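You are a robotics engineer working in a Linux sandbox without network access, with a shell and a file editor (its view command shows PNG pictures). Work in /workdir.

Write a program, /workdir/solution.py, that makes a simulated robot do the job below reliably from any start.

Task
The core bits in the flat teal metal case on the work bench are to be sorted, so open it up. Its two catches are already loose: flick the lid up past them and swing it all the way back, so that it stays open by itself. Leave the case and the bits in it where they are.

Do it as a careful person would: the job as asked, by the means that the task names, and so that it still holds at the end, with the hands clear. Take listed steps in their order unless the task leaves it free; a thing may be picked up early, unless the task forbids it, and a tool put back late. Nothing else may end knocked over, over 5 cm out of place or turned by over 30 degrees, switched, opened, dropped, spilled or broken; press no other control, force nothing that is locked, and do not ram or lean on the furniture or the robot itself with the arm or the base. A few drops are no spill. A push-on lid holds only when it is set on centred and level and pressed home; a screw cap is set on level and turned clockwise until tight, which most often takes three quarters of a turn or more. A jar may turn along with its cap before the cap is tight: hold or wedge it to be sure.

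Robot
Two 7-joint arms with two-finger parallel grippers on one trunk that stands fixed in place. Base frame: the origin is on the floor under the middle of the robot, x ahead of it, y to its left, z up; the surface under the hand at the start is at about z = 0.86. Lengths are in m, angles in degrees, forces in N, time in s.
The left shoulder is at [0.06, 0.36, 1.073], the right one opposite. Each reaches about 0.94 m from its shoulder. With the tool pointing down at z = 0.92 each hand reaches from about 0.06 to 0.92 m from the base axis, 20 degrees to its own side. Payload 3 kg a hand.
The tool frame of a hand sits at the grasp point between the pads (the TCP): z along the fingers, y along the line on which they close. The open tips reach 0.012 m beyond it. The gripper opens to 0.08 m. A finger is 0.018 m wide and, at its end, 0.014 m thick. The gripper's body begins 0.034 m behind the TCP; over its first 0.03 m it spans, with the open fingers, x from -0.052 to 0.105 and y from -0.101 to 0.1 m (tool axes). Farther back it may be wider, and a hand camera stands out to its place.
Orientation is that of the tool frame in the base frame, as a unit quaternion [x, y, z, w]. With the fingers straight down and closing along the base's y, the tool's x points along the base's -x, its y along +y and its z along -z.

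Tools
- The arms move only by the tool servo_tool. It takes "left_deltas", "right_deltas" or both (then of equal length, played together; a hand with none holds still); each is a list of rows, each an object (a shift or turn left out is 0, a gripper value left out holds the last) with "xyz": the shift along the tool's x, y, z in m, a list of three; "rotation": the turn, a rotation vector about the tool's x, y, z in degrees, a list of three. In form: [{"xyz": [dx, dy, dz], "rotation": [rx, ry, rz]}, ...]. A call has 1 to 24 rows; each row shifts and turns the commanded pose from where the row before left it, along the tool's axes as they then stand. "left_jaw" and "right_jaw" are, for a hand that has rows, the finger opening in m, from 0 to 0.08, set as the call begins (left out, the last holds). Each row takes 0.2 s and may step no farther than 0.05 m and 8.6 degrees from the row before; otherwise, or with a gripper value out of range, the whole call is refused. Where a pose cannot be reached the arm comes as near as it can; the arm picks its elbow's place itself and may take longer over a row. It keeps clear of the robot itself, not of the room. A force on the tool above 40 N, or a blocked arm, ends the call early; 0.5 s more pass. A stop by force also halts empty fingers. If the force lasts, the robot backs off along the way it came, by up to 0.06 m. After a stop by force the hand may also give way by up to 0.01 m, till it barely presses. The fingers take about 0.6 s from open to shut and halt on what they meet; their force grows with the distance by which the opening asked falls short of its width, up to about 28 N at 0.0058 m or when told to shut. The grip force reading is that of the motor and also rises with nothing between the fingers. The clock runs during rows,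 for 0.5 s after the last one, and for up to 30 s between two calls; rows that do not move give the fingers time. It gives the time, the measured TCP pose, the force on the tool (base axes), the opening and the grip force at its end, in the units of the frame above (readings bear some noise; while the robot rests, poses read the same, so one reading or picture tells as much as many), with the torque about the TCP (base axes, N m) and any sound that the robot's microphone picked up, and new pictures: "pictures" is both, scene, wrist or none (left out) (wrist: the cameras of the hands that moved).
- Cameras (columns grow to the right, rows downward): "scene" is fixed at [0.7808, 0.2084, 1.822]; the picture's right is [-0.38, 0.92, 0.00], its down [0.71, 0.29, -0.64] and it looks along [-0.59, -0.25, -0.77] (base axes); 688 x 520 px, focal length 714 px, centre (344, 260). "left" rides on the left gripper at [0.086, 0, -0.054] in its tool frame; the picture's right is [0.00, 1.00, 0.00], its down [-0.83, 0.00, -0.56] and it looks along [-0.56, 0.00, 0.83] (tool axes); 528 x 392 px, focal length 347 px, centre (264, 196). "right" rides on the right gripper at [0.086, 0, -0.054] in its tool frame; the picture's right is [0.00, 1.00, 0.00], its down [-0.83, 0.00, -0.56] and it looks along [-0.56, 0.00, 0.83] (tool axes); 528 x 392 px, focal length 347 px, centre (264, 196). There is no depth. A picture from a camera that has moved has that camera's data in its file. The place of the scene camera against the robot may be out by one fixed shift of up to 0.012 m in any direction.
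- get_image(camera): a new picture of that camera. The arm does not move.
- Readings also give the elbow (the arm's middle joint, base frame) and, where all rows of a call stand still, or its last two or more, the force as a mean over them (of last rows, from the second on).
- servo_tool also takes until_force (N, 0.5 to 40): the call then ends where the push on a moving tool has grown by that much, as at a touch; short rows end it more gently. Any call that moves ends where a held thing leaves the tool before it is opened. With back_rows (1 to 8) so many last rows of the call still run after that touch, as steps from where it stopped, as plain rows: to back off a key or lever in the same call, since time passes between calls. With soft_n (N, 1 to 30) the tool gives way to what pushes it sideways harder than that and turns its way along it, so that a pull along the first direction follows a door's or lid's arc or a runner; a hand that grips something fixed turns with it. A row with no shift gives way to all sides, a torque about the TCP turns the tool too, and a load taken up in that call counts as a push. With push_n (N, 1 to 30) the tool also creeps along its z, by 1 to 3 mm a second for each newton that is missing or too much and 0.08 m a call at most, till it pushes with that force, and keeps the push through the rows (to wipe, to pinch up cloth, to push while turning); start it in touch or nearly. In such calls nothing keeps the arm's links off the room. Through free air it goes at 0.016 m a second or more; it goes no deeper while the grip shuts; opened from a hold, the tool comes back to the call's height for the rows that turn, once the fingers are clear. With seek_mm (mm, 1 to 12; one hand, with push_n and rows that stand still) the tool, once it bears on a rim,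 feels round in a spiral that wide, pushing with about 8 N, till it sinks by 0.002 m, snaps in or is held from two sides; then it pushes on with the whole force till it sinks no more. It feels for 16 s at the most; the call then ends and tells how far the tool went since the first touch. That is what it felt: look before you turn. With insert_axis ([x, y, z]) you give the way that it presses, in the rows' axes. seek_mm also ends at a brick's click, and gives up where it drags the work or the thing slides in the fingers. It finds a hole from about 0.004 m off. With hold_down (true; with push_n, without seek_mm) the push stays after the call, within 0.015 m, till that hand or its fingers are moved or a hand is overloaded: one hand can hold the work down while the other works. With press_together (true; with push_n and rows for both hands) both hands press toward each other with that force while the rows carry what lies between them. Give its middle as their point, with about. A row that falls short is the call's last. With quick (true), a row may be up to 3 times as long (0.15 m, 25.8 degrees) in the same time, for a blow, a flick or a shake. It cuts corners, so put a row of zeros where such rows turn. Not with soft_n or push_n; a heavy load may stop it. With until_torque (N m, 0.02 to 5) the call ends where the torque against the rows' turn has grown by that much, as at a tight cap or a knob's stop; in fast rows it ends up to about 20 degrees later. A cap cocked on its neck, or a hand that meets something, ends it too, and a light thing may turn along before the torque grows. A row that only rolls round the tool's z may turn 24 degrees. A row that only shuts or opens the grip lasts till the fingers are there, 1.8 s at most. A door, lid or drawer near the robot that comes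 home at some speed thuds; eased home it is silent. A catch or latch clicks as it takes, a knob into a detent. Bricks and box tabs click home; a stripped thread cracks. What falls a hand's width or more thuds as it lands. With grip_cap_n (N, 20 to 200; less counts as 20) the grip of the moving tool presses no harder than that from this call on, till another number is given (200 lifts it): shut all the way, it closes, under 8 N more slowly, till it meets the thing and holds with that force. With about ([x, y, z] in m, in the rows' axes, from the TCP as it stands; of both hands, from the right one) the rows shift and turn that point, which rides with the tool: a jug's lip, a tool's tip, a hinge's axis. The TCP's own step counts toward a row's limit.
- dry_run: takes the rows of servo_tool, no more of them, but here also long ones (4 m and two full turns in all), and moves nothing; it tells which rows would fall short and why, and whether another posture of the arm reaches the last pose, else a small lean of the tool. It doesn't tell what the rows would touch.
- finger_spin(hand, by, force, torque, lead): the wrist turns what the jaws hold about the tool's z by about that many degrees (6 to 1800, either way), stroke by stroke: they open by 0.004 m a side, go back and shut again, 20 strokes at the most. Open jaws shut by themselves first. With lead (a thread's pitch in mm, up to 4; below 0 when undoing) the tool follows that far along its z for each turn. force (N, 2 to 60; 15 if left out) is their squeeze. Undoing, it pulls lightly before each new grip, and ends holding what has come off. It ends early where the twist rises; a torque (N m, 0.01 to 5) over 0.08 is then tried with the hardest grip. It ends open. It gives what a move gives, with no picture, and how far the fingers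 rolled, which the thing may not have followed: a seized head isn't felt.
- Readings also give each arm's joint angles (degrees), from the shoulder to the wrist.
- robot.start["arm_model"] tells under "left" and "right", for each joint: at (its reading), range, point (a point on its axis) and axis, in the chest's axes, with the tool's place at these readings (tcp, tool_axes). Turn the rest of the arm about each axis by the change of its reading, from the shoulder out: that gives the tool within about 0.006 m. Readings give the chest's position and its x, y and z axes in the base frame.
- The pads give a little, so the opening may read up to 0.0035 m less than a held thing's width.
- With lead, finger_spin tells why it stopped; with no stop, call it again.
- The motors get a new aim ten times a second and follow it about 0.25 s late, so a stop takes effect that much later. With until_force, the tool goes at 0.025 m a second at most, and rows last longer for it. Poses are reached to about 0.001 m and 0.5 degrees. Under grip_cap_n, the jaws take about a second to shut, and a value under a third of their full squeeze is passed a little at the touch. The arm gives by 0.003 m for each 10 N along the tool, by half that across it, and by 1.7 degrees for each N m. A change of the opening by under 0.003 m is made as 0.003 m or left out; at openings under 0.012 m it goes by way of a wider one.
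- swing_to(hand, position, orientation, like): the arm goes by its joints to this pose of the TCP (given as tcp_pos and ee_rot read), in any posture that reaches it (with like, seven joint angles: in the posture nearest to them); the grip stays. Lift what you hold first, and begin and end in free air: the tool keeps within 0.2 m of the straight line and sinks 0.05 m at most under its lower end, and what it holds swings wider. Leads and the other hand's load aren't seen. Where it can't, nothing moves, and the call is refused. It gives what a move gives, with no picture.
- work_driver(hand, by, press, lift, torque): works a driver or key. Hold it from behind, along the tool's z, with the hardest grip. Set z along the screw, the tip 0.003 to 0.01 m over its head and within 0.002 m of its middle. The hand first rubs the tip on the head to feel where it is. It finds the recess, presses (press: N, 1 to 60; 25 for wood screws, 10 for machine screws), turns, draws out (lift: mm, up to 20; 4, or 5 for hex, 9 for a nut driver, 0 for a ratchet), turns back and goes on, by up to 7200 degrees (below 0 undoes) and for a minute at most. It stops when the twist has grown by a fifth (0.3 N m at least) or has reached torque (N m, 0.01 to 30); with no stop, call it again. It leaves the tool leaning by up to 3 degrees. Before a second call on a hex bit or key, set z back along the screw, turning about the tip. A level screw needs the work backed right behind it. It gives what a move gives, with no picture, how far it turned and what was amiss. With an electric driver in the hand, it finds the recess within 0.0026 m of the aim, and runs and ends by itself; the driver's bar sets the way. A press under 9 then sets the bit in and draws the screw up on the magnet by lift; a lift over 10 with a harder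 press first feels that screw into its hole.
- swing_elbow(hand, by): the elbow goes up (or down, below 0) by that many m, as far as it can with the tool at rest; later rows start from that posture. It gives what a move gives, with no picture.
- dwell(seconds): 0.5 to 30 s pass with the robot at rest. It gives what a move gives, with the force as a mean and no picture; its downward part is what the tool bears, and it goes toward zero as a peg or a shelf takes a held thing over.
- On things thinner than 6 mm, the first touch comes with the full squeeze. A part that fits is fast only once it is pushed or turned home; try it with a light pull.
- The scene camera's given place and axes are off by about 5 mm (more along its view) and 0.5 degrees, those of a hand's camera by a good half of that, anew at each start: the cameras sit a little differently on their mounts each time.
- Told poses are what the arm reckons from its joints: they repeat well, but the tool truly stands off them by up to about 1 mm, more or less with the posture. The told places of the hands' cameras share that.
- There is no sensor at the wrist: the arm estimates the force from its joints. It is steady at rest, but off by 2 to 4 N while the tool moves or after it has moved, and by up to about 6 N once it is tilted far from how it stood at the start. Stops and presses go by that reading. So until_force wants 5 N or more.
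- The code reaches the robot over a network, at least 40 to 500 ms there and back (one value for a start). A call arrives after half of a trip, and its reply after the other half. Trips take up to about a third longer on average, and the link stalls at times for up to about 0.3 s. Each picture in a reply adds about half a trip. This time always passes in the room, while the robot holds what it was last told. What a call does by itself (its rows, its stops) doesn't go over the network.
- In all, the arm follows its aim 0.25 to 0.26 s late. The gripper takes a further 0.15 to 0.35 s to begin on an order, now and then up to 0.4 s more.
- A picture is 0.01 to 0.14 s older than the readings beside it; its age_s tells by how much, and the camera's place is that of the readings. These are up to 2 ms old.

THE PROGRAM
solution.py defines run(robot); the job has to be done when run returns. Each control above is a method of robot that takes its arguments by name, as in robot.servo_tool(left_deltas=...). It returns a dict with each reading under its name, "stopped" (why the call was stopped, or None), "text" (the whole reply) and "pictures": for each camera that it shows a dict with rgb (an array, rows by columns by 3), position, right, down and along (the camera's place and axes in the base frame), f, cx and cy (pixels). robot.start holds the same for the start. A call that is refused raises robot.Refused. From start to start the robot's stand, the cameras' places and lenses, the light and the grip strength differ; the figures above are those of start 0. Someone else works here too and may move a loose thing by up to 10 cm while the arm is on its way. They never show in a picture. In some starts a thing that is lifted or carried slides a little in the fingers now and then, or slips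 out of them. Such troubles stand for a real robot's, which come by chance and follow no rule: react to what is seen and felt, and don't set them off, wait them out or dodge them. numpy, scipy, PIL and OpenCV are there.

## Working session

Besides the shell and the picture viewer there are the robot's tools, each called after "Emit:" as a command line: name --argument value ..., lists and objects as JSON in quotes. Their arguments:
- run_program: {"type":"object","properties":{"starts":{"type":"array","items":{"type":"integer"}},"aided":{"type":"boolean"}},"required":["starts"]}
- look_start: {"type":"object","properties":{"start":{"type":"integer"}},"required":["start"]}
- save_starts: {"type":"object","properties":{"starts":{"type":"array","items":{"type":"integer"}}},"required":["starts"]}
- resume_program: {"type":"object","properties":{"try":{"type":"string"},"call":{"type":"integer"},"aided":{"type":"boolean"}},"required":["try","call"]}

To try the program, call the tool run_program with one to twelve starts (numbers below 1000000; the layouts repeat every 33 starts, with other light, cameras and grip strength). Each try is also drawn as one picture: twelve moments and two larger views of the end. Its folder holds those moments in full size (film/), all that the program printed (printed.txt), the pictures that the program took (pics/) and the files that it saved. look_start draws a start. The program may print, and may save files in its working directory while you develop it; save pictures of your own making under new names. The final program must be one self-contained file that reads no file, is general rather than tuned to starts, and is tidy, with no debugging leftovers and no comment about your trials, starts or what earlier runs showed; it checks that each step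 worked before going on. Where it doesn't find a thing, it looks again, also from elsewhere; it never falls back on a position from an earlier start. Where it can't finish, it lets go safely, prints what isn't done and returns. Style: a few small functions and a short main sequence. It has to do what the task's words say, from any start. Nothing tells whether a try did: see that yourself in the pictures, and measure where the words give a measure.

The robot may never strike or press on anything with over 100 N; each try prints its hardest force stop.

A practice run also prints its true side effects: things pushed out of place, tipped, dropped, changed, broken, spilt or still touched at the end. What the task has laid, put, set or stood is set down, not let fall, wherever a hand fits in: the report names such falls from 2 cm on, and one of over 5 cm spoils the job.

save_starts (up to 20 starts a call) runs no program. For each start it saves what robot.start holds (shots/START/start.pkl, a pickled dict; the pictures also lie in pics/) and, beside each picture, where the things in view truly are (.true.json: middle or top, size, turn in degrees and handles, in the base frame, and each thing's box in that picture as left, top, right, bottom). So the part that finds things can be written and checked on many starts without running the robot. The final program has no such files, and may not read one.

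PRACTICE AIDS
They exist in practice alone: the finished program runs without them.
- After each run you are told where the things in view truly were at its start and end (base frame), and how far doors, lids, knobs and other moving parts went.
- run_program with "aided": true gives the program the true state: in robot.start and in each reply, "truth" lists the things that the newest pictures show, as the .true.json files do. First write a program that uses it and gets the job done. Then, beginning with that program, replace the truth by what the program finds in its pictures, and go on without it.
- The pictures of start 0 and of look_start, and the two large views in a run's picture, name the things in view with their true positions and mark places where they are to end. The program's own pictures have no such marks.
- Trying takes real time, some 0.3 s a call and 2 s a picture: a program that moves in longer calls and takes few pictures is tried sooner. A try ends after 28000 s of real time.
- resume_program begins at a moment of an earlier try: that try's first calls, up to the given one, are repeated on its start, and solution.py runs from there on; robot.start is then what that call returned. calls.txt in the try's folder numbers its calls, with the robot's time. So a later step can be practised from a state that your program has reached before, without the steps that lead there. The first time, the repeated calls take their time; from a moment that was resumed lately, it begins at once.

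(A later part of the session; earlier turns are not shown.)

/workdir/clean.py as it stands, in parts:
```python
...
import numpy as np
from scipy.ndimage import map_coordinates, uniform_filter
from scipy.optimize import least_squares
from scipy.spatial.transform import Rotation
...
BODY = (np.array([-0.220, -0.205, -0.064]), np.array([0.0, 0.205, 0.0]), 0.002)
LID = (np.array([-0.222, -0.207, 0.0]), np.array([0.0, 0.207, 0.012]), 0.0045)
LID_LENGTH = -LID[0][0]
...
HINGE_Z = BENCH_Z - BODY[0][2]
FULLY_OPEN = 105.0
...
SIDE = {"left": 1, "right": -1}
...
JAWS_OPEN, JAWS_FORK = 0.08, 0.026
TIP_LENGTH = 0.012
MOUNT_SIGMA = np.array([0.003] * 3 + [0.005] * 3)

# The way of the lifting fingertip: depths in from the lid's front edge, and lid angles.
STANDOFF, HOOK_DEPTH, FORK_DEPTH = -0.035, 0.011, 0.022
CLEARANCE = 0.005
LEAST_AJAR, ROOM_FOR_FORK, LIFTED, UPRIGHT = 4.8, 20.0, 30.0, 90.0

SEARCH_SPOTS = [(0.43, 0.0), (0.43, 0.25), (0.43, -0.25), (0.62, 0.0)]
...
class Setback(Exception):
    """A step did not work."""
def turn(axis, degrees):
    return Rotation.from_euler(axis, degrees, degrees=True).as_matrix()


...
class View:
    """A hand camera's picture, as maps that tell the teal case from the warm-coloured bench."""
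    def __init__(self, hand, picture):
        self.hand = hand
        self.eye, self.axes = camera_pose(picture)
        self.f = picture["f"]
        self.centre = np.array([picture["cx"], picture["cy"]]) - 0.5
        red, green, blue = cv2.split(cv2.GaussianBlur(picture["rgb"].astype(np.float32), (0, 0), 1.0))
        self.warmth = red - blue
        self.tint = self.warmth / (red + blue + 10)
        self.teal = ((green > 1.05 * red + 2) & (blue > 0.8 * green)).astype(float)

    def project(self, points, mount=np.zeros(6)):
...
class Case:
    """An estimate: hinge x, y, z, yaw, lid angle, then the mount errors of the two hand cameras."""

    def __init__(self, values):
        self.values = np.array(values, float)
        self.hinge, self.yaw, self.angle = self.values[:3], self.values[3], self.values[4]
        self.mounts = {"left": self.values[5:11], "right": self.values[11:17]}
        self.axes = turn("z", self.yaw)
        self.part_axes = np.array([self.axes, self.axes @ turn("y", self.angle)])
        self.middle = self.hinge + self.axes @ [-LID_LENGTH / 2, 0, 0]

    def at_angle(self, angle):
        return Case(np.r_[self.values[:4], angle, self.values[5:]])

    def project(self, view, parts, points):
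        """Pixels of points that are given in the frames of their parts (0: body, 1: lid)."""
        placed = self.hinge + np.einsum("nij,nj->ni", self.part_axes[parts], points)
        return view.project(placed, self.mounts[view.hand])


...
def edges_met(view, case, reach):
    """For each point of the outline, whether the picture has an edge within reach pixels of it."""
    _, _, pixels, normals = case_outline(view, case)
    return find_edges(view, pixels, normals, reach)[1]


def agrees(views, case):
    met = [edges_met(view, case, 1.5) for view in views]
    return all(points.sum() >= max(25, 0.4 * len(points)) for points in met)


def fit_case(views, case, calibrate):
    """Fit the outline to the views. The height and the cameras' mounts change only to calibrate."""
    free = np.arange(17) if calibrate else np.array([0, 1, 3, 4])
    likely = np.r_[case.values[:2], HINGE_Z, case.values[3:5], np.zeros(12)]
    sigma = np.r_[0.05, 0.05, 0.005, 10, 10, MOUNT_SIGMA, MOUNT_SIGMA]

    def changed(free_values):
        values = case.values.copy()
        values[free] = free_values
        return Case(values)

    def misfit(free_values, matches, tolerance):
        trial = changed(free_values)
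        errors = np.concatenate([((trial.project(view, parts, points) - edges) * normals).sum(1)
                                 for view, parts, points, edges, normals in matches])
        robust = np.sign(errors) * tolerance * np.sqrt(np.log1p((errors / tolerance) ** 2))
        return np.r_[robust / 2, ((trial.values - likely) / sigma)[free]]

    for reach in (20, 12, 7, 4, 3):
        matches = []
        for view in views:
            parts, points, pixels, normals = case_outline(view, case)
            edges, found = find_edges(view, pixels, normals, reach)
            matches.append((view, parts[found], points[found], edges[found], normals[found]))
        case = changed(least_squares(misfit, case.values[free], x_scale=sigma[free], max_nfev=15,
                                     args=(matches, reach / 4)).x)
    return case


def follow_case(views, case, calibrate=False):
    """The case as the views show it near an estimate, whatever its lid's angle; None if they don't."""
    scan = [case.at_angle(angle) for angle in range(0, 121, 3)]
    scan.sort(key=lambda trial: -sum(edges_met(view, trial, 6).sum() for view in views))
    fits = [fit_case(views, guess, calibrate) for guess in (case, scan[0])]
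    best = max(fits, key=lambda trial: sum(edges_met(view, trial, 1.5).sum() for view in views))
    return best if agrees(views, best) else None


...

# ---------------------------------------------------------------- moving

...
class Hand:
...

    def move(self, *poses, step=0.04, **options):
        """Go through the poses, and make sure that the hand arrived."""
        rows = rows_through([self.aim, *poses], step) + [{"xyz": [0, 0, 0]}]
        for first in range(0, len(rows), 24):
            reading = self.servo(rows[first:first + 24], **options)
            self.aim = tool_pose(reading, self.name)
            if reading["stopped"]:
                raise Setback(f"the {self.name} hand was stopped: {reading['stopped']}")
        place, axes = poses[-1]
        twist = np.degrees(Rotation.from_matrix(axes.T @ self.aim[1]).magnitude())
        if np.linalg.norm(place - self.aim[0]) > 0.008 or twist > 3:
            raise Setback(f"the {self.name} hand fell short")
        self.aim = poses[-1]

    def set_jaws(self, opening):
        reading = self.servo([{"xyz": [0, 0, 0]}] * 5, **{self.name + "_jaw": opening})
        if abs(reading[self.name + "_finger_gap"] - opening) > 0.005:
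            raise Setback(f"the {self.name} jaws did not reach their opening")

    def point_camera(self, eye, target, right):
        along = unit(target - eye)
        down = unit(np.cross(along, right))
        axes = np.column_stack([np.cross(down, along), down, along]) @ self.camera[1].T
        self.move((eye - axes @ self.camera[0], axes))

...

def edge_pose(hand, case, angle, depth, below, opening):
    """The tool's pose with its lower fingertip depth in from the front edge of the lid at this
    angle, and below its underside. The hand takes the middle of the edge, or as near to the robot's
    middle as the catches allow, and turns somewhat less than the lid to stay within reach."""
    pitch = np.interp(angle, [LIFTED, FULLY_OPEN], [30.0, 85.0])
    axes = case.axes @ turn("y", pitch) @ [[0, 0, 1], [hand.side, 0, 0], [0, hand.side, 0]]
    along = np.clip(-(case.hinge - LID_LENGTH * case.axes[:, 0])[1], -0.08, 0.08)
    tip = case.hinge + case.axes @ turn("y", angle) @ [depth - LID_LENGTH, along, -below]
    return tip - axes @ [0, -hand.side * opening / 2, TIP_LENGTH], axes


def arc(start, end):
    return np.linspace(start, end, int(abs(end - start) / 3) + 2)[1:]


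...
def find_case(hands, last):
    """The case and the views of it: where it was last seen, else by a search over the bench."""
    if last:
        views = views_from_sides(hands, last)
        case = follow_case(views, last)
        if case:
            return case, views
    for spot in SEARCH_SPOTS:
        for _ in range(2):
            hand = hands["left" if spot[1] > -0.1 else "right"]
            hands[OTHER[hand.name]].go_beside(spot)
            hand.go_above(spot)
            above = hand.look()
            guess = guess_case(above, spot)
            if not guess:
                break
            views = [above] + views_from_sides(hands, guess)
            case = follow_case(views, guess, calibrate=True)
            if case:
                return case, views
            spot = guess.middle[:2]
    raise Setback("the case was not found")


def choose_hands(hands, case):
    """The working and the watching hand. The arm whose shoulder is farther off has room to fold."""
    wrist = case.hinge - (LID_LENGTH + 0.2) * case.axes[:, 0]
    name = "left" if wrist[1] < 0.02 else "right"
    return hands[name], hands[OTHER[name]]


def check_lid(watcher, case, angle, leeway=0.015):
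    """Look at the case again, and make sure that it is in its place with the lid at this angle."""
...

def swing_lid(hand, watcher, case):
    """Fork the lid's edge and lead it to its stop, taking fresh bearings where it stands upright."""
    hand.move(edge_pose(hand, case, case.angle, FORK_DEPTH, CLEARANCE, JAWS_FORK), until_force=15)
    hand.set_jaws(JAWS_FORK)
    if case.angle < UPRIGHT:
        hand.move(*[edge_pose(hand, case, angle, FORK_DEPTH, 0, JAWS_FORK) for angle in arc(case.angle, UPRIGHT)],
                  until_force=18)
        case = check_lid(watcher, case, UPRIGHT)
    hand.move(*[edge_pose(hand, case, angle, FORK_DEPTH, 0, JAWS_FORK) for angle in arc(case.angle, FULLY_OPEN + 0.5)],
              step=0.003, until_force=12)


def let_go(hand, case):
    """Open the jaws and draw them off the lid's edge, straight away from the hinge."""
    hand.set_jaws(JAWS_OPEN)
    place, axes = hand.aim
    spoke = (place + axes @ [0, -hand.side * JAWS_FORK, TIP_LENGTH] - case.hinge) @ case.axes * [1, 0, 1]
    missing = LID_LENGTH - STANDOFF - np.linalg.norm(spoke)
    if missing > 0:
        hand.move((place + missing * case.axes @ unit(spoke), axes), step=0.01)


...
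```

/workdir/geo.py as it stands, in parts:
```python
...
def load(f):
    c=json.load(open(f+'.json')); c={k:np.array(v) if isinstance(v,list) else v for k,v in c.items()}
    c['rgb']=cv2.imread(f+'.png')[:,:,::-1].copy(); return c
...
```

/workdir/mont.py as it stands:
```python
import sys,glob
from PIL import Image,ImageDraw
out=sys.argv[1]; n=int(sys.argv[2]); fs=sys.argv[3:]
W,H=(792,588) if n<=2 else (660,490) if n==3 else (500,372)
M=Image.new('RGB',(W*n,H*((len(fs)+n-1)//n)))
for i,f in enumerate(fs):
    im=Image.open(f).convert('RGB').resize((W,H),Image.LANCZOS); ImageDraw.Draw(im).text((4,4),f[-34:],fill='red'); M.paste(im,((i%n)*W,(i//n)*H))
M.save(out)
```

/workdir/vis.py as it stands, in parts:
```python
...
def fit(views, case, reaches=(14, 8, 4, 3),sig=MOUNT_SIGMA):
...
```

Emit:
run_program --starts '[1,4,7,10,13,16]'

```text
start 1: the program ran to its end; ended at 63 s after 31 calls; force stops 0; side effects: none; picture: runs/019_start1/film.png
truly, at the start (base frame, m): drill bit case lid middle [0.48, 0.0, 0.942], turned to 6.2 degrees (shut 0.0, open 105.0)
truly, at the end (base frame, m): drill bit case lid middle [0.6, 0.0, 1.034], turned to 81.0 degrees (shut 0.0, open 105.0); battery release catch middle [0.67, 0.53, 0.996], turned to -0.0 degrees (shut 0.0, open 12.0); battery pack middle [0.67, 0.57, 0.994], turned -90.0 degrees; damp meter button middle [0.642, 0.29, 0.891], slid to -0.0 (shut 0.0, open 0.003); tape measure middle [0.63, -0.33, 0.893], turned -160.0 degrees
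truly, parts that move: drill bit case lid turns from 0 (shut) to 105 (open) degrees: 6.2 at the start, 6.2 to 81 on the way, 81 at the end; laser measure button slides from 0 (shut) to 3 (open) mm: -0 at the start, -0 to -0 on the way, -0 at the end; damp meter button slides from 0 (shut) to 3 (open) mm: -0 at the start, -0 to -0 on the way, -0 at the end; battery release catch turns from 0 (shut) to 12 (open) degrees: -0 at the start, -0 to -0 on the way, -0 at the end; drill bit case handle turns from -60 (shut) to 25 (open) degrees: 22.4 at the start, 22.4 to 22.7 on the way, 22.7 at the end; drill bit case right catch turns from 0 (shut) to 80 (open) degrees: 25 at the start, 25 to 25.1 on the way, 25.1 at the end; drill bit case left catch turns from 0 (shut) to 80 (open) degrees: 25 at the start, 25 to 25.1 on the way, 25.1 at the end; stud finder button slides from 0 (shut) to 3 (open) mm: -0 at the start, -0 to -0 on the way, -0 at the end
TEST [0.11, [[30, 105], [0.022, 0.022]], [[30, 105], [30, 85]]]
[-0.4 -0.   0.1 44.6] [-0.4  0.1  0.2 59.5] [-0.2 -0.3  0.1 74.7] [20.2 -1.4 -5.8 81.1]

start 4: the program ran to its end; ended at 63 s after 33 calls; force stops 0; side effects: none; picture: runs/019_start4/film.png
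truly, at the start (base frame, m): drill bit case lid middle [0.48, 0.0, 0.942], turned to 6.2 degrees (shut 0.0, open 105.0); battery release catch middle [0.67, 0.53, 0.996], turned to -0.0 degrees (shut 0.0, open 12.0); tape measure middle [0.63, -0.33, 0.893], turned -160.0 degrees; damp meter button middle [0.642, 0.29, 0.891], slid to -0.0 (shut 0.0, open 0.003); battery pack middle [0.67, 0.57, 0.994], turned -90.0 degrees; laser measure button middle [0.642, 0.39, 0.891], slid to -0.0 (shut 0.0, open 0.003); sponge middle [0.61, -0.21, 0.876]; battery gauge button middle [0.614, 0.59, 0.985], slid to -0.0 (shut 0.0, open 0.003); stud finder button middle [0.642, 0.19, 0.891], slid to -0.0 (shut 0.0, open 0.003); damp meter middle [0.646, 0.29, 0.874], turned -90.0 degrees
truly, at the end (base frame, m): drill bit case lid middle [0.622, -0.001, 1.03], turned to 102.8 degrees (shut 0.0, open 105.0); battery release catch middle [0.67, 0.53, 0.996], turned to -0.0 degrees (shut 0.0, open 12.0); battery pack middle [0.67, 0.57, 0.994], turned -90.0 degrees; tape measure middle [0.63, -0.33, 0.893], turned -160.0 degrees; laser measure button middle [0.642, 0.39, 0.891], slid to -0.0 (shut 0.0, open 0.003); damp meter button middle [0.642, 0.29, 0.891], slid to -0.0 (shut 0.0, open 0.003)
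truly, parts that move: drill bit case lid turns from 0 (shut) to 105 (open) degrees: 6.2 at the start, 6.2 to 102.8 on the way, 102.8 at the end; battery release catch turns from 0 (shut) to 12 (open) degrees: -0 at the start, -0 to -0 on the way, -0 at the end; damp meter button slides from 0 (shut) to 3 (open) mm: -0 at the start, -0 to -0 on the way, -0 at the end; laser measure button slides from 0 (shut) to 3 (open) mm: -0 at the start, -0 to -0 on the way, -0 at the end; battery gauge button slides from 0 (shut) to 3 (open) mm: -0 at the start, -0 to -0 on the way, -0 at the end; stud finder button slides from 0 (shut) to 3 (open) mm: -0 at the start, -0 to -0 on the way, -0 at the end; drill bit case handle turns from -60 (shut) to 25 (open) degrees: 22.4 at the start, 22.4 to 22.6 on the way, 22.6 at the end; drill bit case left catch turns from 0 (shut) to 80 (open) degrees: 25 at the start, 25 to 25.1 on the way, 25.1 at the end
TEST [0.11, [[50, 105], [0.012, 0.028]], [[30, 60, 105], [32, 62, 85]]]
[-0.4  0.5  0.  44.8] [ 0.4  0.5 -0.1 59.7] [ 0.9 -0.2 -0.3 74. ] [ 0.9 -0.3 -0.4 89. ] [  0.9   0.2  -0.3 103. ]

start 7: the program ran to its end; ended at 54 s after 27 calls; force stops 0; side effects: none; picture: runs/019_start7/film.png
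truly, at the start (base frame, m): drill bit case lid middle [0.48, 0.0, 0.942], turned to 6.2 degrees (shut 0.0, open 105.0); tape measure middle [0.63, -0.33, 0.893], turned -160.0 degrees; battery release catch middle [0.67, 0.53, 0.996], turned to -0.0 degrees (shut 0.0, open 12.0); sponge middle [0.61, -0.21, 0.876]; damp meter button middle [0.642, 0.29, 0.891], slid to -0.0 (shut 0.0, open 0.003); stud finder button middle [0.642, 0.19, 0.891], slid to -0.0 (shut 0.0, open 0.003); laser measure button middle [0.642, 0.39, 0.891], slid to -0.0 (shut 0.0, open 0.003); damp meter middle [0.646, 0.29, 0.874], turned -90.0 degrees; battery pack middle [0.67, 0.57, 0.994], turned -90.0 degrees; stud finder middle [0.65, 0.19, 0.874], turned -90.0 degrees; thread tape middle [0.74, -0.32, 0.868], turned 180.0 degrees; laser measure middle [0.65, 0.39, 0.874], turned -90.0 degrees
truly, at the end (base frame, m): drill bit case lid middle [0.543, 0.002, 1.019], turned to 55.9 degrees (shut 0.0, open 105.0); battery release catch middle [0.67, 0.53, 0.996], turned to -0.0 degrees (shut 0.0, open 12.0); battery pack middle [0.67, 0.57, 0.994], turned -90.0 degrees; laser measure button middle [0.642, 0.39, 0.891], slid to -0.0 (shut 0.0, open 0.003); damp meter button middle [0.642, 0.29, 0.891], slid to -0.0 (shut 0.0, open 0.003); tape measure middle [0.63, -0.33, 0.893], turned -160.0 degrees
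truly, parts that move: drill bit case lid turns from 0 (shut) to 105 (open) degrees: 6.2 at the start, 6.2 to 55.9 on the way, 55.9 at the end; battery release catch turns from 0 (shut) to 12 (open) degrees: -0 at the start, -0 to -0 on the way, -0 at the end; damp meter button slides from 0 (shut) to 3 (open) mm: -0 at the start, -0 to -0 on the way, -0 at the end; stud finder button slides from 0 (shut) to 3 (open) mm: -0 at the start, -0 to -0 on the way, -0 at the end; laser measure button slides from 0 (shut) to 3 (open) mm: -0 at the start, -0 to -0 on the way, -0 at the end; drill bit case handle turns from -60 (shut) to 25 (open) degrees: 22.4 at the start, 22.4 to 22.6 on the way, 22.6 at the end; drill bit case left catch turns from 0 (shut) to 80 (open) degrees: 25 at the start, 25 to 25.1 on the way, 25.1 at the end; drill bit case right catch turns from 0 (shut) to 80 (open) degrees: 25 at the start, 25 to 25.1 on the way, 25.1 at the end
TEST [0.14, [[50, 105], [0.012, 0.028]], [[30, 60, 105], [32, 62, 85]]]
[-0.2 -0.  -0.  44.3] [ 9.  -0.7 -2.7 55.9]

start 10: the program ran to its end; ended at 59 s after 31 calls; force stops 0; side effects: none; picture: runs/019_start10/film.png
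truly, at the start (base frame, m): drill bit case lid middle [0.48, 0.0, 0.942], turned to 6.2 degrees (shut 0.0, open 105.0); drill bit case left catch middle [0.351, 0.148, 0.907], turned to 25.0 degrees (shut 0.0, open 80.0)
truly, at the end (base frame, m): drill bit case lid middle [0.598, -0.001, 1.034], turned to 79.4 degrees (shut 0.0, open 105.0); battery release catch middle [0.67, 0.53, 0.996], turned to -0.0 degrees (shut 0.0, open 12.0); battery pack middle [0.67, 0.57, 0.994], turned -90.0 degrees; damp meter button middle [0.642, 0.29, 0.891], slid to -0.0 (shut 0.0, open 0.003); tape measure middle [0.63, -0.33, 0.893], turned -160.0 degrees
truly, parts that move: drill bit case lid turns from 0 (shut) to 105 (open) degrees: 6.2 at the start, 6.2 to 79.4 on the way, 79.4 at the end; drill bit case left catch turns from 0 (shut) to 80 (open) degrees: 25 at the start, 25 to 25.1 on the way, 25.1 at the end; laser measure button slides from 0 (shut) to 3 (open) mm: -0 at the start, -0 to -0 on the way, -0 at the end; damp meter button slides from 0 (shut) to 3 (open) mm: -0 at the start, -0 to -0 on the way, -0 at the end; battery release catch turns from 0 (shut) to 12 (open) degrees: -0 at the start, -0 to -0 on the way, -0 at the end; drill bit case handle turns from -60 (shut) to 25 (open) degrees: 22.4 at the start, 22.4 to 22.7 on the way, 22.7 at the end; drill bit case right catch turns from 0 (shut) to 80 (open) degrees: 25 at the start, 25 to 25.1 on the way, 25.1 at the end; stud finder button slides from 0 (shut) to 3 (open) mm: -0 at the start, -0 to -0 on the way, -0 at the end
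TEST [0.11, [[30, 55, 105], [0.018, 0.01, 0.028]], [[30, 60, 105], [32, 62, 85]]]
[-0.3 -0.1  0.  44.5] [-0.2 -0.1  0.  59.5] [-0.2 -0.1  0.  59.5] [22.5 -2.6 -6.7 79.3]

start 13: the program ran to its end; ended at 62 s after 29 calls; force stops 0; side effects: none; picture: runs/019_start13/film.png
truly, at the start (base frame, m): drill bit case lid middle [0.48, 0.0, 0.942], turned to 6.2 degrees (shut 0.0, open 105.0); stud finder button middle [0.642, 0.19, 0.891], slid to -0.0 (shut 0.0, open 0.003); damp meter button middle [0.642, 0.29, 0.891], slid to -0.0 (shut 0.0, open 0.003); drill bit case left catch middle [0.351, 0.147, 0.907], turned to 25.0 degrees (shut 0.0, open 80.0); stud finder middle [0.65, 0.19, 0.874], turned -90.0 degrees; damp meter middle [0.646, 0.29, 0.874], turned -90.0 degrees; laser measure button middle [0.642, 0.39, 0.891], slid to -0.0 (shut 0.0, open 0.003); sponge middle [0.61, -0.21, 0.876]
truly, at the end (base frame, m): drill bit case lid middle [0.569, 0.003, 1.025], turned to 62.6 degrees (shut 0.0, open 105.0); battery release catch middle [0.67, 0.53, 0.996], turned to -0.0 degrees (shut 0.0, open 12.0); battery pack middle [0.67, 0.57, 0.994], turned -90.0 degrees; tape measure middle [0.63, -0.33, 0.893], turned -160.0 degrees
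truly, parts that move: drill bit case lid turns from 0 (shut) to 105 (open) degrees: 6.2 at the start, 6.2 to 62.6 on the way, 62.6 at the end; stud finder button slides from 0 (shut) to 3 (open) mm: -0 at the start, -0 to -0 on the way, -0 at the end; damp meter button slides from 0 (shut) to 3 (open) mm: -0 at the start, -0 to -0 on the way, -0 at the end; drill bit case left catch turns from 0 (shut) to 80 (open) degrees: 25 at the start, 25 to 25.1 on the way, 25.1 at the end; laser measure button slides from 0 (shut) to 3 (open) mm: -0 at the start, -0 to -0 on the way, -0 at the end; battery release catch turns from 0 (shut) to 12 (open) degrees: -0 at the start, -0 to -0 on the way, -0 at the end; drill bit case handle turns from -60 (shut) to 25 (open) degrees: 22.4 at the start, 22.4 to 22.6 on the way, 22.6 at the end; drill bit case right catch turns from 0 (shut) to 80 (open) degrees: 25 at the start, 25 to 25.1 on the way, 25.1 at the end
TEST [0.14, [[30, 55, 105], [0.018, 0.01, 0.028]], [[30, 60, 105], [32, 62, 85]]]
[-0.3 -0.2  0.  45. ] [-0.3 -0.   0.1 60. ] [23.2 -3.4 -7.4 77.6]

start 16: the program ran to its end; ended at 58 s after 29 calls; force stops 0; side effects: none; picture: runs/019_start16/film.png
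truly, at the start (base frame, m): drill bit case lid middle [0.48, 0.0, 0.942], turned to 6.2 degrees (shut 0.0, open 105.0); battery release catch middle [0.67, 0.53, 0.996], turned to -0.0 degrees (shut 0.0, open 12.0); damp meter button middle [0.642, 0.29, 0.891], slid to -0.0 (shut 0.0, open 0.003); laser measure button middle [0.642, 0.39, 0.891], slid to -0.0 (shut 0.0, open 0.003); stud finder button middle [0.642, 0.19, 0.891], slid to -0.0 (shut 0.0, open 0.003); battery pack middle [0.67, 0.57, 0.994], turned -90.0 degrees; damp meter middle [0.646, 0.29, 0.874], turned -90.0 degrees; laser measure middle [0.65, 0.39, 0.874], turned -90.0 degrees; stud finder middle [0.65, 0.19, 0.874], turned -90.0 degrees; drill bit case right catch middle [0.351, -0.148, 0.907], turned to 25.0 degrees (shut 0.0, open 80.0)
truly, at the end (base frame, m): drill bit case lid middle [0.568, 0.001, 1.03], turned to 70.8 degrees (shut 0.0, open 105.0); battery release catch middle [0.67, 0.53, 0.996], turned to -0.0 degrees (shut 0.0, open 12.0); battery pack middle [0.67, 0.57, 0.994], turned -90.0 degrees; tape measure middle [0.63, -0.33, 0.893], turned -160.0 degrees; damp meter button middle [0.642, 0.29, 0.891], slid to -0.0 (shut 0.0, open 0.003)
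truly, parts that move: drill bit case lid turns from 0 (shut) to 105 (open) degrees: 6.2 at the start, 6.2 to 70.8 on the way, 70.8 at the end; battery release catch turns from 0 (shut) to 12 (open) degrees: -0 at the start, -0 to -0 on the way, -0 at the end; damp meter button slides from 0 (shut) to 3 (open) mm: -0 at the start, -0 to -0 on the way, -0 at the end; laser measure button slides from 0 (shut) to 3 (open) mm: -0 at the start, -0 to -0 on the way, -0 at the end; stud finder button slides from 0 (shut) to 3 (open) mm: -0 at the start, -0 to -0 on the way, -0 at the end; drill bit case right catch turns from 0 (shut) to 80 (open) degrees: 25 at the start, 25 to 25.1 on the way, 25.1 at the end; drill bit case handle turns from -60 (shut) to 25 (open) degrees: 22.4 at the start, 22.4 to 22.6 on the way, 22.6 at the end; drill bit case left catch turns from 0 (shut) to 80 (open) degrees: 25 at the start, 25 to 25.1 on the way, 25.1 at the end
TEST [0.17, [[30, 55, 105], [0.018, 0.01, 0.028]], [[30, 60, 105], [32, 62, 85]]]
[-0.4 -0.   0.  44.9] [ 7.9 -0.7 -2.4 56.7] [ 8.1 -0.9 -2.6 71.2]
```

```bash
cd /workdir && cp clean.py solution.py; for s in 1 4 10 13; do ls runs/019_start$s/pics/*right.png | tr '\n' ' '; echo; done; python3 mont.py m.png 3 $(ls runs/019_start10/pics/*right.png | tail -3) $(ls runs/019_start13/pics/*right.png | tail -1) $(ls runs/019_start4/pics/*right.png | tail -4 | head -2); cat geo.py; cat data.py
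```

```text
runs/019_start1/pics/000_right.png runs/019_start1/pics/009_right.png runs/019_start1/pics/014_right.png runs/019_start1/pics/016_right.png runs/019_start1/pics/020_right.png runs/019_start1/pics/029_right.png runs/019_start1/pics/031_right.png runs/019_start1/pics/034_right.png runs/019_start1/pics/036_right.png 
runs/019_start4/pics/000_right.png runs/019_start4/pics/009_right.png runs/019_start4/pics/014_right.png runs/019_start4/pics/016_right.png runs/019_start4/pics/020_right.png runs/019_start4/pics/028_right.png runs/019_start4/pics/031_right.png runs/019_start4/pics/033_right.png runs/019_start4/pics/036_right.png runs/019_start4/pics/038_right.png 
runs/019_start10/pics/000_right.png runs/019_start10/pics/009_right.png runs/019_start10/pics/014_right.png runs/019_start10/pics/016_right.png runs/019_start10/pics/020_right.png runs/019_start10/pics/028_right.png runs/019_start10/pics/031_right.png runs/019_start10/pics/033_right.png runs/019_start10/pics/036_right.png 
runs/019_start13/pics/000_right.png runs/019_start13/pics/009_right.png runs/019_start13/pics/014_right.png runs/019_start13/pics/017_right.png runs/019_start13/pics/021_right.png runs/019_start13/pics/029_right.png runs/019_start13/pics/031_right.png runs/019_start13/pics/034_right.png 
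import json,numpy as np,cv2
def load(f):
    c=json.load(open(f+'.json')); c={k:np.array(v) if isinstance(v,list) else v for k,v in c.items()}
    c['rgb']=cv2.imread(f+'.png')[:,:,::-1].copy(); return c
def ray(c,u,v): return c['along']+c['right']*(u-c['cx'])/c['f']+c['down']*(v-c['cy'])/c['f']
def hit(c,u,v,ax,val):
    d=ray(c,u,v); return c['position']+d*(val-c['position'][ax])/d[ax]
def tri(obs):
    A=np.zeros((3,3));b=np.zeros(3)
    for c,u,v in obs:
        d=ray(c,u,v);d/=np.linalg.norm(d);P=np.eye(3)-np.outer(d,d);A+=P;b+=P@c['position']
    return np.linalg.solve(A,b)
import pickle,glob,numpy as np
D={s:pickle.load(open(f'/workdir/runs/007_start{s}/views.pkl','rb')) for s in (0,1,2,4,5,6,7,8,9,10,11,12)}
```

View /workdir/m.png

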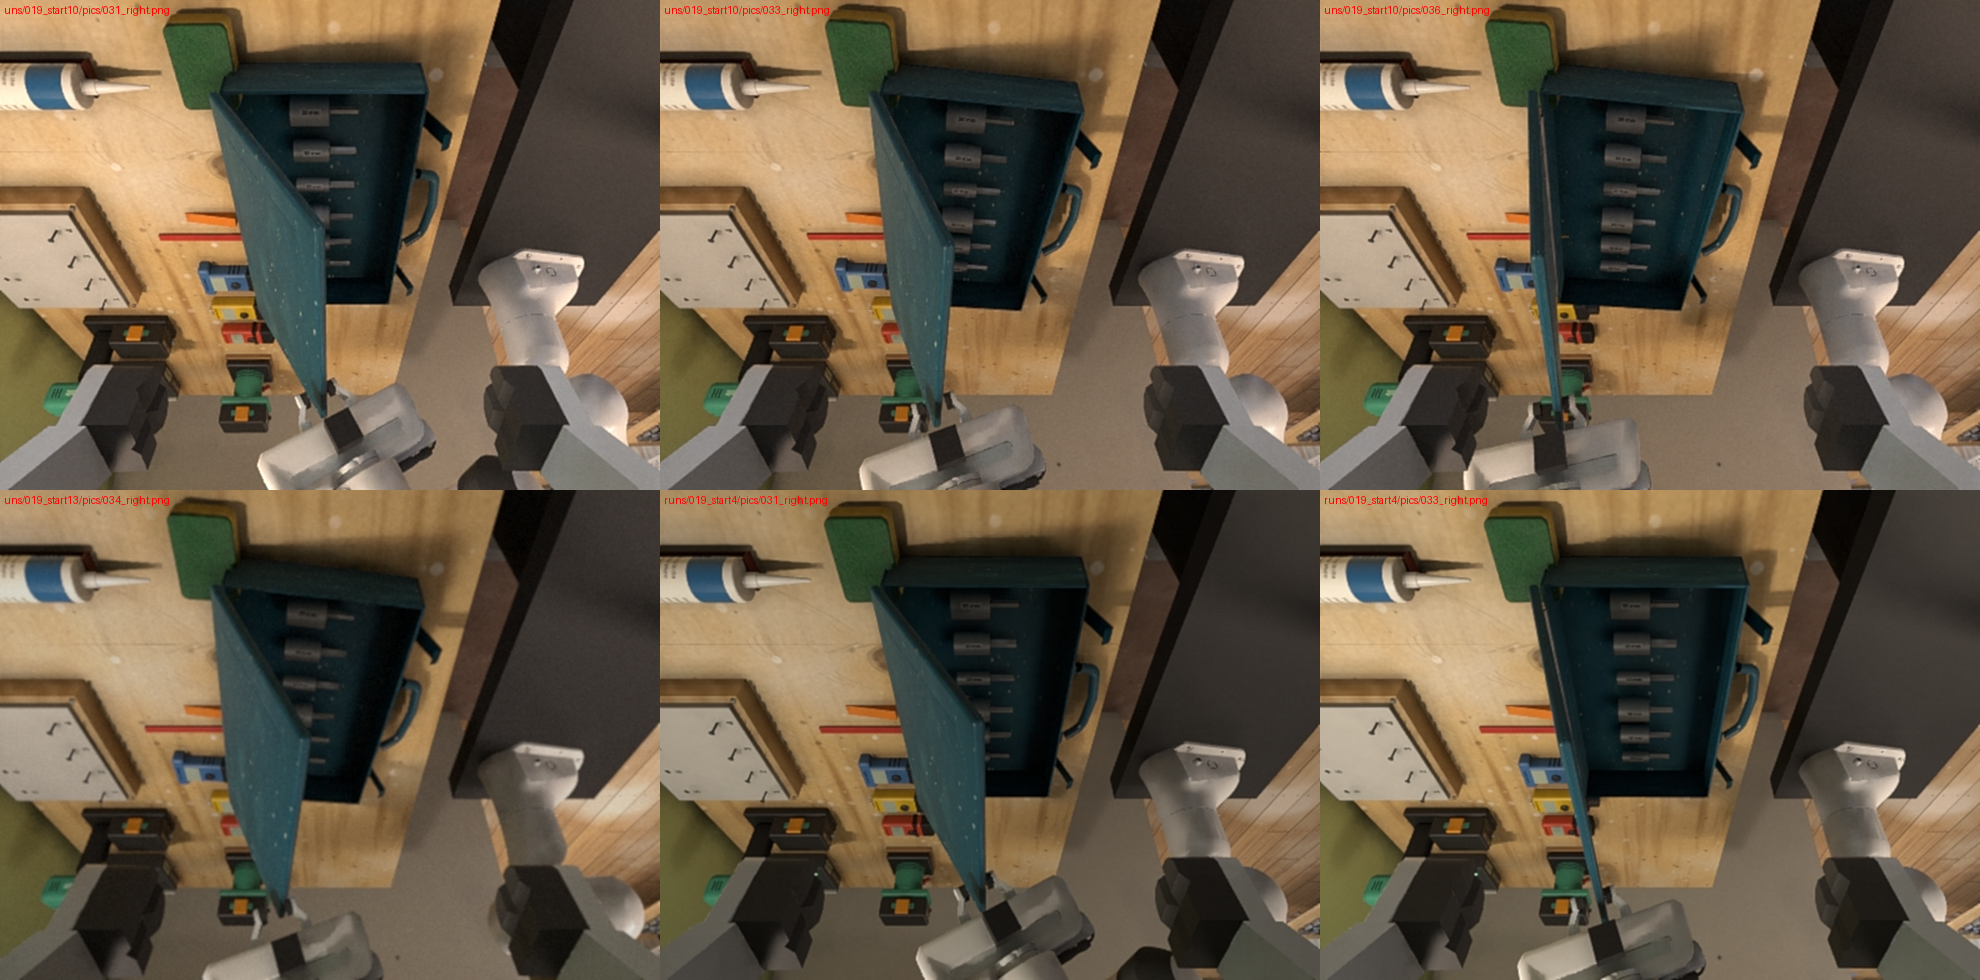

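```bash
cd /workdir && cp clean.py clean_v2.py && python3 - <<'EOF'
s = open('clean.py').read()
def rep(old, new):
    global s
    assert s.count(old) == 1, (s.count(old), old)
    s = s.replace(old, new)
def cut(a, b, new):
    global s
    i, j = s.index(a), s.index(b)
    s = s[:i] + new + s[j:]

rep("from scipy.ndimage import map_coordinates, uniform_filter\nfrom scipy.optimize import least_squares",
    "from scipy.ndimage import map_coordinates\nfrom scipy.optimize import differential_evolution, least_squares")
rep("LEAST_AJAR, ROOM_FOR_FORK, LIFTED, UPRIGHT = 4.8, 20.0, 30.0, 90.0\n",
    "LEAST_AJAR, ROOM_FOR_FORK, LIFTED = 4.8, 20.0, 30.0\nHALTS = (45.0, 60.0, 75.0, 90.0)\n")
rep("MOUNT_SIGMA = np.array([0.003] * 3 + [0.005] * 3)\n",
    "MOUNT_SIGMA = np.array([0.003] * 3 + [0.005] * 3)\nCOARSE = 4\n")
rep("""        self.teal = ((green > 1.05 * red + 2) & (blue > 0.8 * green)).astype(float)
""", """        teal = np.where((green > 1.05 * red + 2) & (blue > 0.8 * green), 1.0, -1.0)
        self.teal = teal[::COARSE, ::COARSE]
""")
rep("""    def at_angle(self, angle):
""", """    @staticmethod
    def around(spot):
        return Case(np.r_[spot[0] + LID_LENGTH / 2, spot[1], HINGE_Z, np.zeros(14)])

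    def at_angle(self, angle):
""")
rep("""    def project(self, view, parts, points):
""", """    def changed(self, which, new_values):
        values = self.values.copy()
        values[which] = new_values
        return Case(values)

    def project(self, view, parts, points):
""")
rep("        return Case(np.r_[self.values[:4], angle, self.values[5:]])", "        return self.changed(4, angle)")
rep('''    def __init__(self, values):
        self.values = np.array(values, float)''', '''    LOOSE = [0, 1, 3, 4]

    def __init__(self, values):
        self.values = np.array(values, float)''')
rep("free = np.arange(17) if calibrate else np.array([0, 1, 3, 4])", "free = np.arange(17) if calibrate else Case.LOOSE")
cut("    def changed(free_values):", "    def misfit(", "")
rep("trial = changed(free_values)", "trial = case.changed(free, free_values)")
rep("""        case = changed(least_squares(misfit, case.values[free], x_scale=sigma[free], max_nfev=15,
                                     args=(matches, reach / 4)).x)
""", """        fit = least_squares(misfit, case.values[free], x_scale=sigma[free], max_nfev=15, args=(matches, reach / 4))
        case = case.changed(free, fit.x)
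""")
cut("def follow_case(", "# ---------------------------------------------------------------- moving", '''def teal_covered(view, case):
    """The share of a view that is teal within the case's silhouette, less the share that is not."""
    silhouette = np.zeros(view.teal.shape, np.uint8)
    for part, box in enumerate((BODY, LID)):
        corners = np.array(list(itertools.product(*zip(*box[:2]))))
        pixels = case.project(view, [part] * 8, corners) / COARSE
        cv2.fillConvexPoly(silhouette, cv2.convexHull(np.round(pixels).astype(np.int32)), 1)
    return (view.teal * silhouette).mean()


def guess_case(views, near, radius):
    """The place, turn and lid angle within a radius that best cover the teal; None if there is none."""
    def cost(values):
        trial = near.changed(Case.LOOSE, values)
        return -np.mean([teal_covered(view, trial) for view in views])

    x, y = near.hinge[:2]
    bounds = [(x - radius, x + radius), (y - radius, y + radius), (-45, 45), (0, FULLY_OPEN + 5)]
    best = differential_evolution(cost, bounds, popsize=12, maxiter=60, tol=0.003, polish=False, seed=0)
    return near.changed(Case.LOOSE, best.x) if -best.fun > 0.02 else None


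def locate_case(views, near, calibrate=False):
    """The case as the views show it near an estimate, whatever its lid's angle; None if they don't."""
    fits = [fit_case(views, guess, calibrate) for guess in (near, guess_case(views, near, 0.15)) if guess]
    best = max(fits, key=lambda trial: sum(edges_met(view, trial, 1.5).sum() for view in views))
    return best if agrees(views, best) else None


''')
s = s.replace("follow_case", "locate_case")
rep("guess = guess_case(above, spot)", "guess = guess_case([above], Case.around(spot), 0.3)")

rep('''    def move(self, *poses, step=0.04, **options):
        """Go through the poses, and make sure that the hand arrived."""
''', '''    def move(self, *poses, step=0.04, exact=True, **options):
        """Go through the poses; where that has to be exact, make sure that the hand arrived."""
''')
rep('''        if np.linalg.norm(place - self.aim[0]) > 0.008 or twist > 3:
            raise Setback(f"the {self.name} hand fell short")
        self.aim = poses[-1]
''', '''        if np.linalg.norm(place - self.aim[0]) < 0.008 and twist < 3:
            self.aim = poses[-1]
        elif exact:
            raise Setback(f"the {self.name} hand fell short")
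''')
rep("self.move((eye - axes @ self.camera[0], axes))", "self.move((eye - axes @ self.camera[0], axes), exact=False)")
cut("def edge_pose(", "def arc(", '''def edge_pose(hand, case, angle, depth, below, opening):
    """The tool's pose with its lower fingertip depth in from the front edge of the lid at this
    angle, and below its underside. It takes the middle of the edge, since a push to one side would
    slew the case round, and it turns somewhat less than the lid to stay within reach."""
    pitch = np.interp(angle, [LIFTED, FULLY_OPEN], [30.0, 85.0])
    axes = case.axes @ turn("y", pitch) @ [[0, 0, 1], [hand.side, 0, 0], [0, hand.side, 0]]
    tip = case.hinge + case.axes @ turn("y", angle) @ [depth - LID_LENGTH, 0, -below]
    return tip - axes @ [0, -hand.side * opening / 2, TIP_LENGTH], axes


''')
cut("def swing_lid(", "def let_go(", '''def swing_lid(hand, watcher, case):
    """Fork the lid's edge and lead it to its stop, taking fresh bearings on the way."""
    def lead(end, **options):
        hand.move(*[edge_pose(hand, case, angle, FORK_DEPTH, 0, JAWS_FORK) for angle in arc(case.angle, end)], **options)

    hand.move(edge_pose(hand, case, case.angle, FORK_DEPTH, CLEARANCE, JAWS_FORK), until_force=15)
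    hand.set_jaws(JAWS_FORK)
    for halt in HALTS:
        if case.angle < halt - 3:
            lead(halt, until_force=18)
            case = check_lid(watcher, case, halt)
    lead(FULLY_OPEN + 0.7, step=0.003, until_force=12)


''')
open('clean.py','w').write(s)
EOF
cat > t4.py <<'EOF'
import glob, time, sys, numpy as np, importlib.util
from geo import load
import clean as S
np.set_printoptions(suppress=True, precision=3, linewidth=200)
def V(f): return S.View(f.split('_')[-1], load(f))
rng = np.random.default_rng(0)
def job(d):
    out=[]
    fs = sorted(f[:-4] for f in glob.glob(d+'/pics/*.png') if '/000_' not in f)
    vs = [V(f) for f in fs]
    t=time.time()
    g = S.guess_case(vs[:1], S.Case.around((0.43,0)), 0.3); t1=time.time()-t
    c = S.locate_case(vs[:3], g, True)
    out.append(f"{d} guess {g.values[:5]} fit {None if c is None else c.values[:5]} {t1:.1f}s {time.time()-t:.1f}s")
    rng = np.random.default_rng(1)
    for sel in ([4],[5],[6],[7,8]):
        near = c.changed(S.Case.LOOSE, c.values[S.Case.LOOSE] + [*rng.uniform(-.08,.08,2), rng.uniform(-20,20), rng.uniform(0,100)])
        e = S.locate_case([vs[i] for i in sel], near)
        out.append("   " + ("None" if e is None else str(np.r_[(e.hinge-c.hinge)[:2]*1000, e.yaw, e.angle].round(1))))
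    return out[0]+"\n"+"".join(out[1:])
from multiprocessing import Pool
with Pool(4) as p:
    for o in p.imap(job, sorted(glob.glob('runs/009_*')+glob.glob('runs/010_*'))): print(o)
EOF
nproc; OMP_NUM_THREADS=1 python3 t4.py
```

```text
2
runs/009_start0 guess [0.498 0.006 0.924 0.365 1.168] fit [ 0.489 -0.002  0.92  -0.044  5.992] 0.8s 4.1s
   [-0.2  0.3 -0.   5.9]   [ 0.7  0.1 -0.1 29.3]   [ 0.8  0.3 -0.1 89.3]   [  0.9   0.5  -0.1 105. ]multiprocessing.pool.RemoteTraceback: 
"""
Traceback (most recent call last):
  File "/workdir/t4.py", line 13, in job
    c = S.locate_case(vs[:3], g, True)
  File "/workdir/clean.py", line 232, in locate_case
    fits = [fit_case(views, guess, calibrate) for guess in (near, guess_case(views, near, 0.15)) if guess]
                                                                  ~~~~~~~~~~^^^^^^^^^^^^^^^^^^^
  File "/workdir/clean.py", line 224, in guess_case
    x, y = near.hinge[:2]
           ^^^^^^^^^^
AttributeError: 'NoneType' object has no attribute 'hinge'
"""

The above exception was the direct cause of the following exception:

Traceback (most recent call last):
  File "/workdir/t4.py", line 23, in <module>
    for o in p.imap(job, sorted(glob.glob('runs/009_*')+glob.glob('runs/010_*'))): print(o)
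             ~~~~~~^^^^^^^^^^^^^^^^^^^^^^^^^^^^^^^^^^^^^^^^^^^^^^^^^^^^^^^^^^^^^^
AttributeError: 'NoneType' object has no attribute 'hinge'
```

```bash
cd /workdir && cat > t5.py <<'EOF'
import numpy as np, clean as S, kin
from types import SimpleNamespace as NS
K={h:kin.K(h) for h in S.SIDE}
def test(x,y,yaw):
    c=S.Case(np.r_[x,y,0.924,yaw,6.2,np.zeros(12)])
    hands={h:NS(name=h,side=S.SIDE[h]) for h in S.SIDE}
    h,_=S.choose_hands(hands,c)
    k=K[h.name]; q=k.at.copy()
    p0,R0,_,_=k.fk(q)
    path=[]
    p,R=S.edge_pose(h,c,6.2,S.STANDOFF,0.005,0.08)
    from scipy.spatial.transform import Rotation as Ro, Slerp
    sl=Slerp([0,1],Ro.from_matrix([R0,R]))
    for t in np.linspace(0,1,10): q,e,m=k.ik(p0+(p+[0,0,.12]-p0)*t, sl(t).as_matrix(), q, it=20)
    path=[(p+[0,0,.06],R),(p,R)]+[S.edge_pose(h,c,a,0.02,0,0.08 if a<30 else .026) for a in np.linspace(6,106,11)]
    we=0;wm=99
    for p,R in path:
        q,e,m=k.ik(p,R,q,it=30); we=max(we,e); wm=min(wm,m)
    return f"{h.name[0]}{wm:3.0f}" + ("!" if we>0.002 else " ")
for yaw in (-15,0,15):
    print("yaw",yaw)
    for x in (0.42,0.45,0.49,0.54,0.59,0.64,0.69):
        print(x, "  ".join(test(x,y,yaw) for y in (-0.1,-0.05,0,0.019,0.05,0.1)))
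EOF
OMP_NUM_THREADS=1 python3 t5.py
```

```text
yaw -15
0.42 l 13   r 23   r 33   r 37   r 43   r 54 
0.45 l 14   r 24   r 34   r 38   r 44   r 54 
0.49 l 15   r 26   r 35   r 39   r 45   r 55 
0.54 l 18   r 28   r 38   r 41   r 47   r 57 
0.59 l 24   r 31   r 40   r 44   r 50   r 51 
0.64 l 16!  r 34   r 43   r 47   r 44   r 14!
0.69 l 26!  r 39   r 21!  r 17!  r  7!  r 15!
yaw 0
0.42 l 33   l 23   l 14   l 11   r 25   r 35 
0.45 l 33   l 23   l 14   l 11   r 25   r 35 
0.49 l 34   l 24   l 15   l 12   r 25   r 35 
0.54 l 36   l 26   l 17   l 14   r 27   r 36 
0.59 l 39   l 29   l 20   l 17   r 30   r 39 
0.64 l 15!  l 34   l 26   l 23   r 34   r 16!
0.69 l 23!  l  9!  l 24!  l 20   r  9!  r 23!
yaw 15
0.42 l 54   l 41   l 32   l 29   l 22   l 13 
0.45 l 55   l 44   l 33   l 29   l 23   l 14 
0.49 l 55   l 45   l 35   l 31   l 25   l 16 
0.54 l 57   l 47   l 38   l 34   l 28   l 18 
0.59 l 51   l 50   l 40   l 37   l 31   l 22 
0.64 l 14!  l 43   l 43   l 40   l 34   l 26 
0.69 l 14!  l  7!  l 20!  l 34   l 39   l 31 
```

```bash
cd /workdir && cat > t6.py <<'EOF'
import glob, numpy as np, cv2
from geo import load
import clean as S
tiles=[]
for d in sorted(glob.glob('runs/009_*')+glob.glob('runs/010_*')):
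    f=sorted(f[:-4] for f in glob.glob(d+'/pics/*.png') if '/000_' not in f)[0]
    p=load(f); v=S.View('left',p)
    s=int(d.split('start')[1]); x={0:.49,3:.49,6:.49,9:.49,12:.49,15:.49,18:.49,21:.49}.get(s, .59 if s in (1,4,7,10,13,16,19,22,24,26,28) else .54)
    c=S.Case(np.r_[x,0,.924,0,6.2,np.zeros(12)])
    g=S.guess_case([v],S.Case.around((0.43,0)),0.3)
    print(d, round(S.teal_covered(v,c),3), None if g is None else (g.values[:5].round(3), round(S.teal_covered(v,g),3)))
    a=cv2.resize(p['rgb'][:,:,::-1],(264,196)); b=cv2.resize(((v.teal>0)*255).astype(np.uint8),(264,196),interpolation=0)
    tiles.append(np.vstack([a,np.dstack([b]*3)]))
cv2.imwrite('m.png',np.vstack([np.hstack(tiles[i:i+5]) for i in (0,5,10)]))
EOF
python3 t6.py
```

```text
runs/009_start0 0.163 (array([0.498, 0.006, 0.924, 0.365, 1.168]), np.float64(0.169))
runs/009_start1 0.007 None
runs/009_start2 0.111 (array([ 5.510e-01, -1.000e-03,  9.240e-01, -9.070e-01,  1.185e+00]), np.float64(0.118))
runs/010_start13 0.132 (array([ 0.599, -0.006,  0.924, -0.144,  2.387]), np.float64(0.142))
runs/010_start14 0.155 (array([ 0.544, -0.002,  0.924,  0.202,  1.369]), np.float64(0.161))
runs/010_start15 0.167 (array([0.489, 0.   , 0.924, 0.824, 1.485]), np.float64(0.171))
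runs/010_start16 0.142 (array([ 0.595, -0.003,  0.924, -2.004,  1.645]), np.float64(0.15))
runs/010_start17 0.147 (array([ 0.543, -0.009,  0.924, -0.91 ,  2.241]), np.float64(0.154))
runs/010_start18 0.147 (array([ 0.496,  0.004,  0.924, -0.365,  0.342]), np.float64(0.158))
runs/010_start19 0.134 (array([ 0.595, -0.002,  0.924,  0.173,  1.252]), np.float64(0.142))
runs/010_start20 0.144 (array([ 0.545, -0.003,  0.924,  0.15 ,  0.084]), np.float64(0.151))
runs/010_start21 0.162 (array([ 0.497, -0.007,  0.924, -0.499,  1.687]), np.float64(0.171))
runs/010_start22 0.144 (array([ 5.990e-01, -1.000e-03,  9.240e-01, -3.800e-01,  2.431e+00]), np.float64(0.151))
runs/010_start23 0.155 (array([ 0.543, -0.009,  0.924, -0.86 ,  2.513]), np.float64(0.164))
runs/010_start24 0.137 (array([ 0.602, -0.004,  0.924, -1.483,  0.249]), np.float64(0.146))
```

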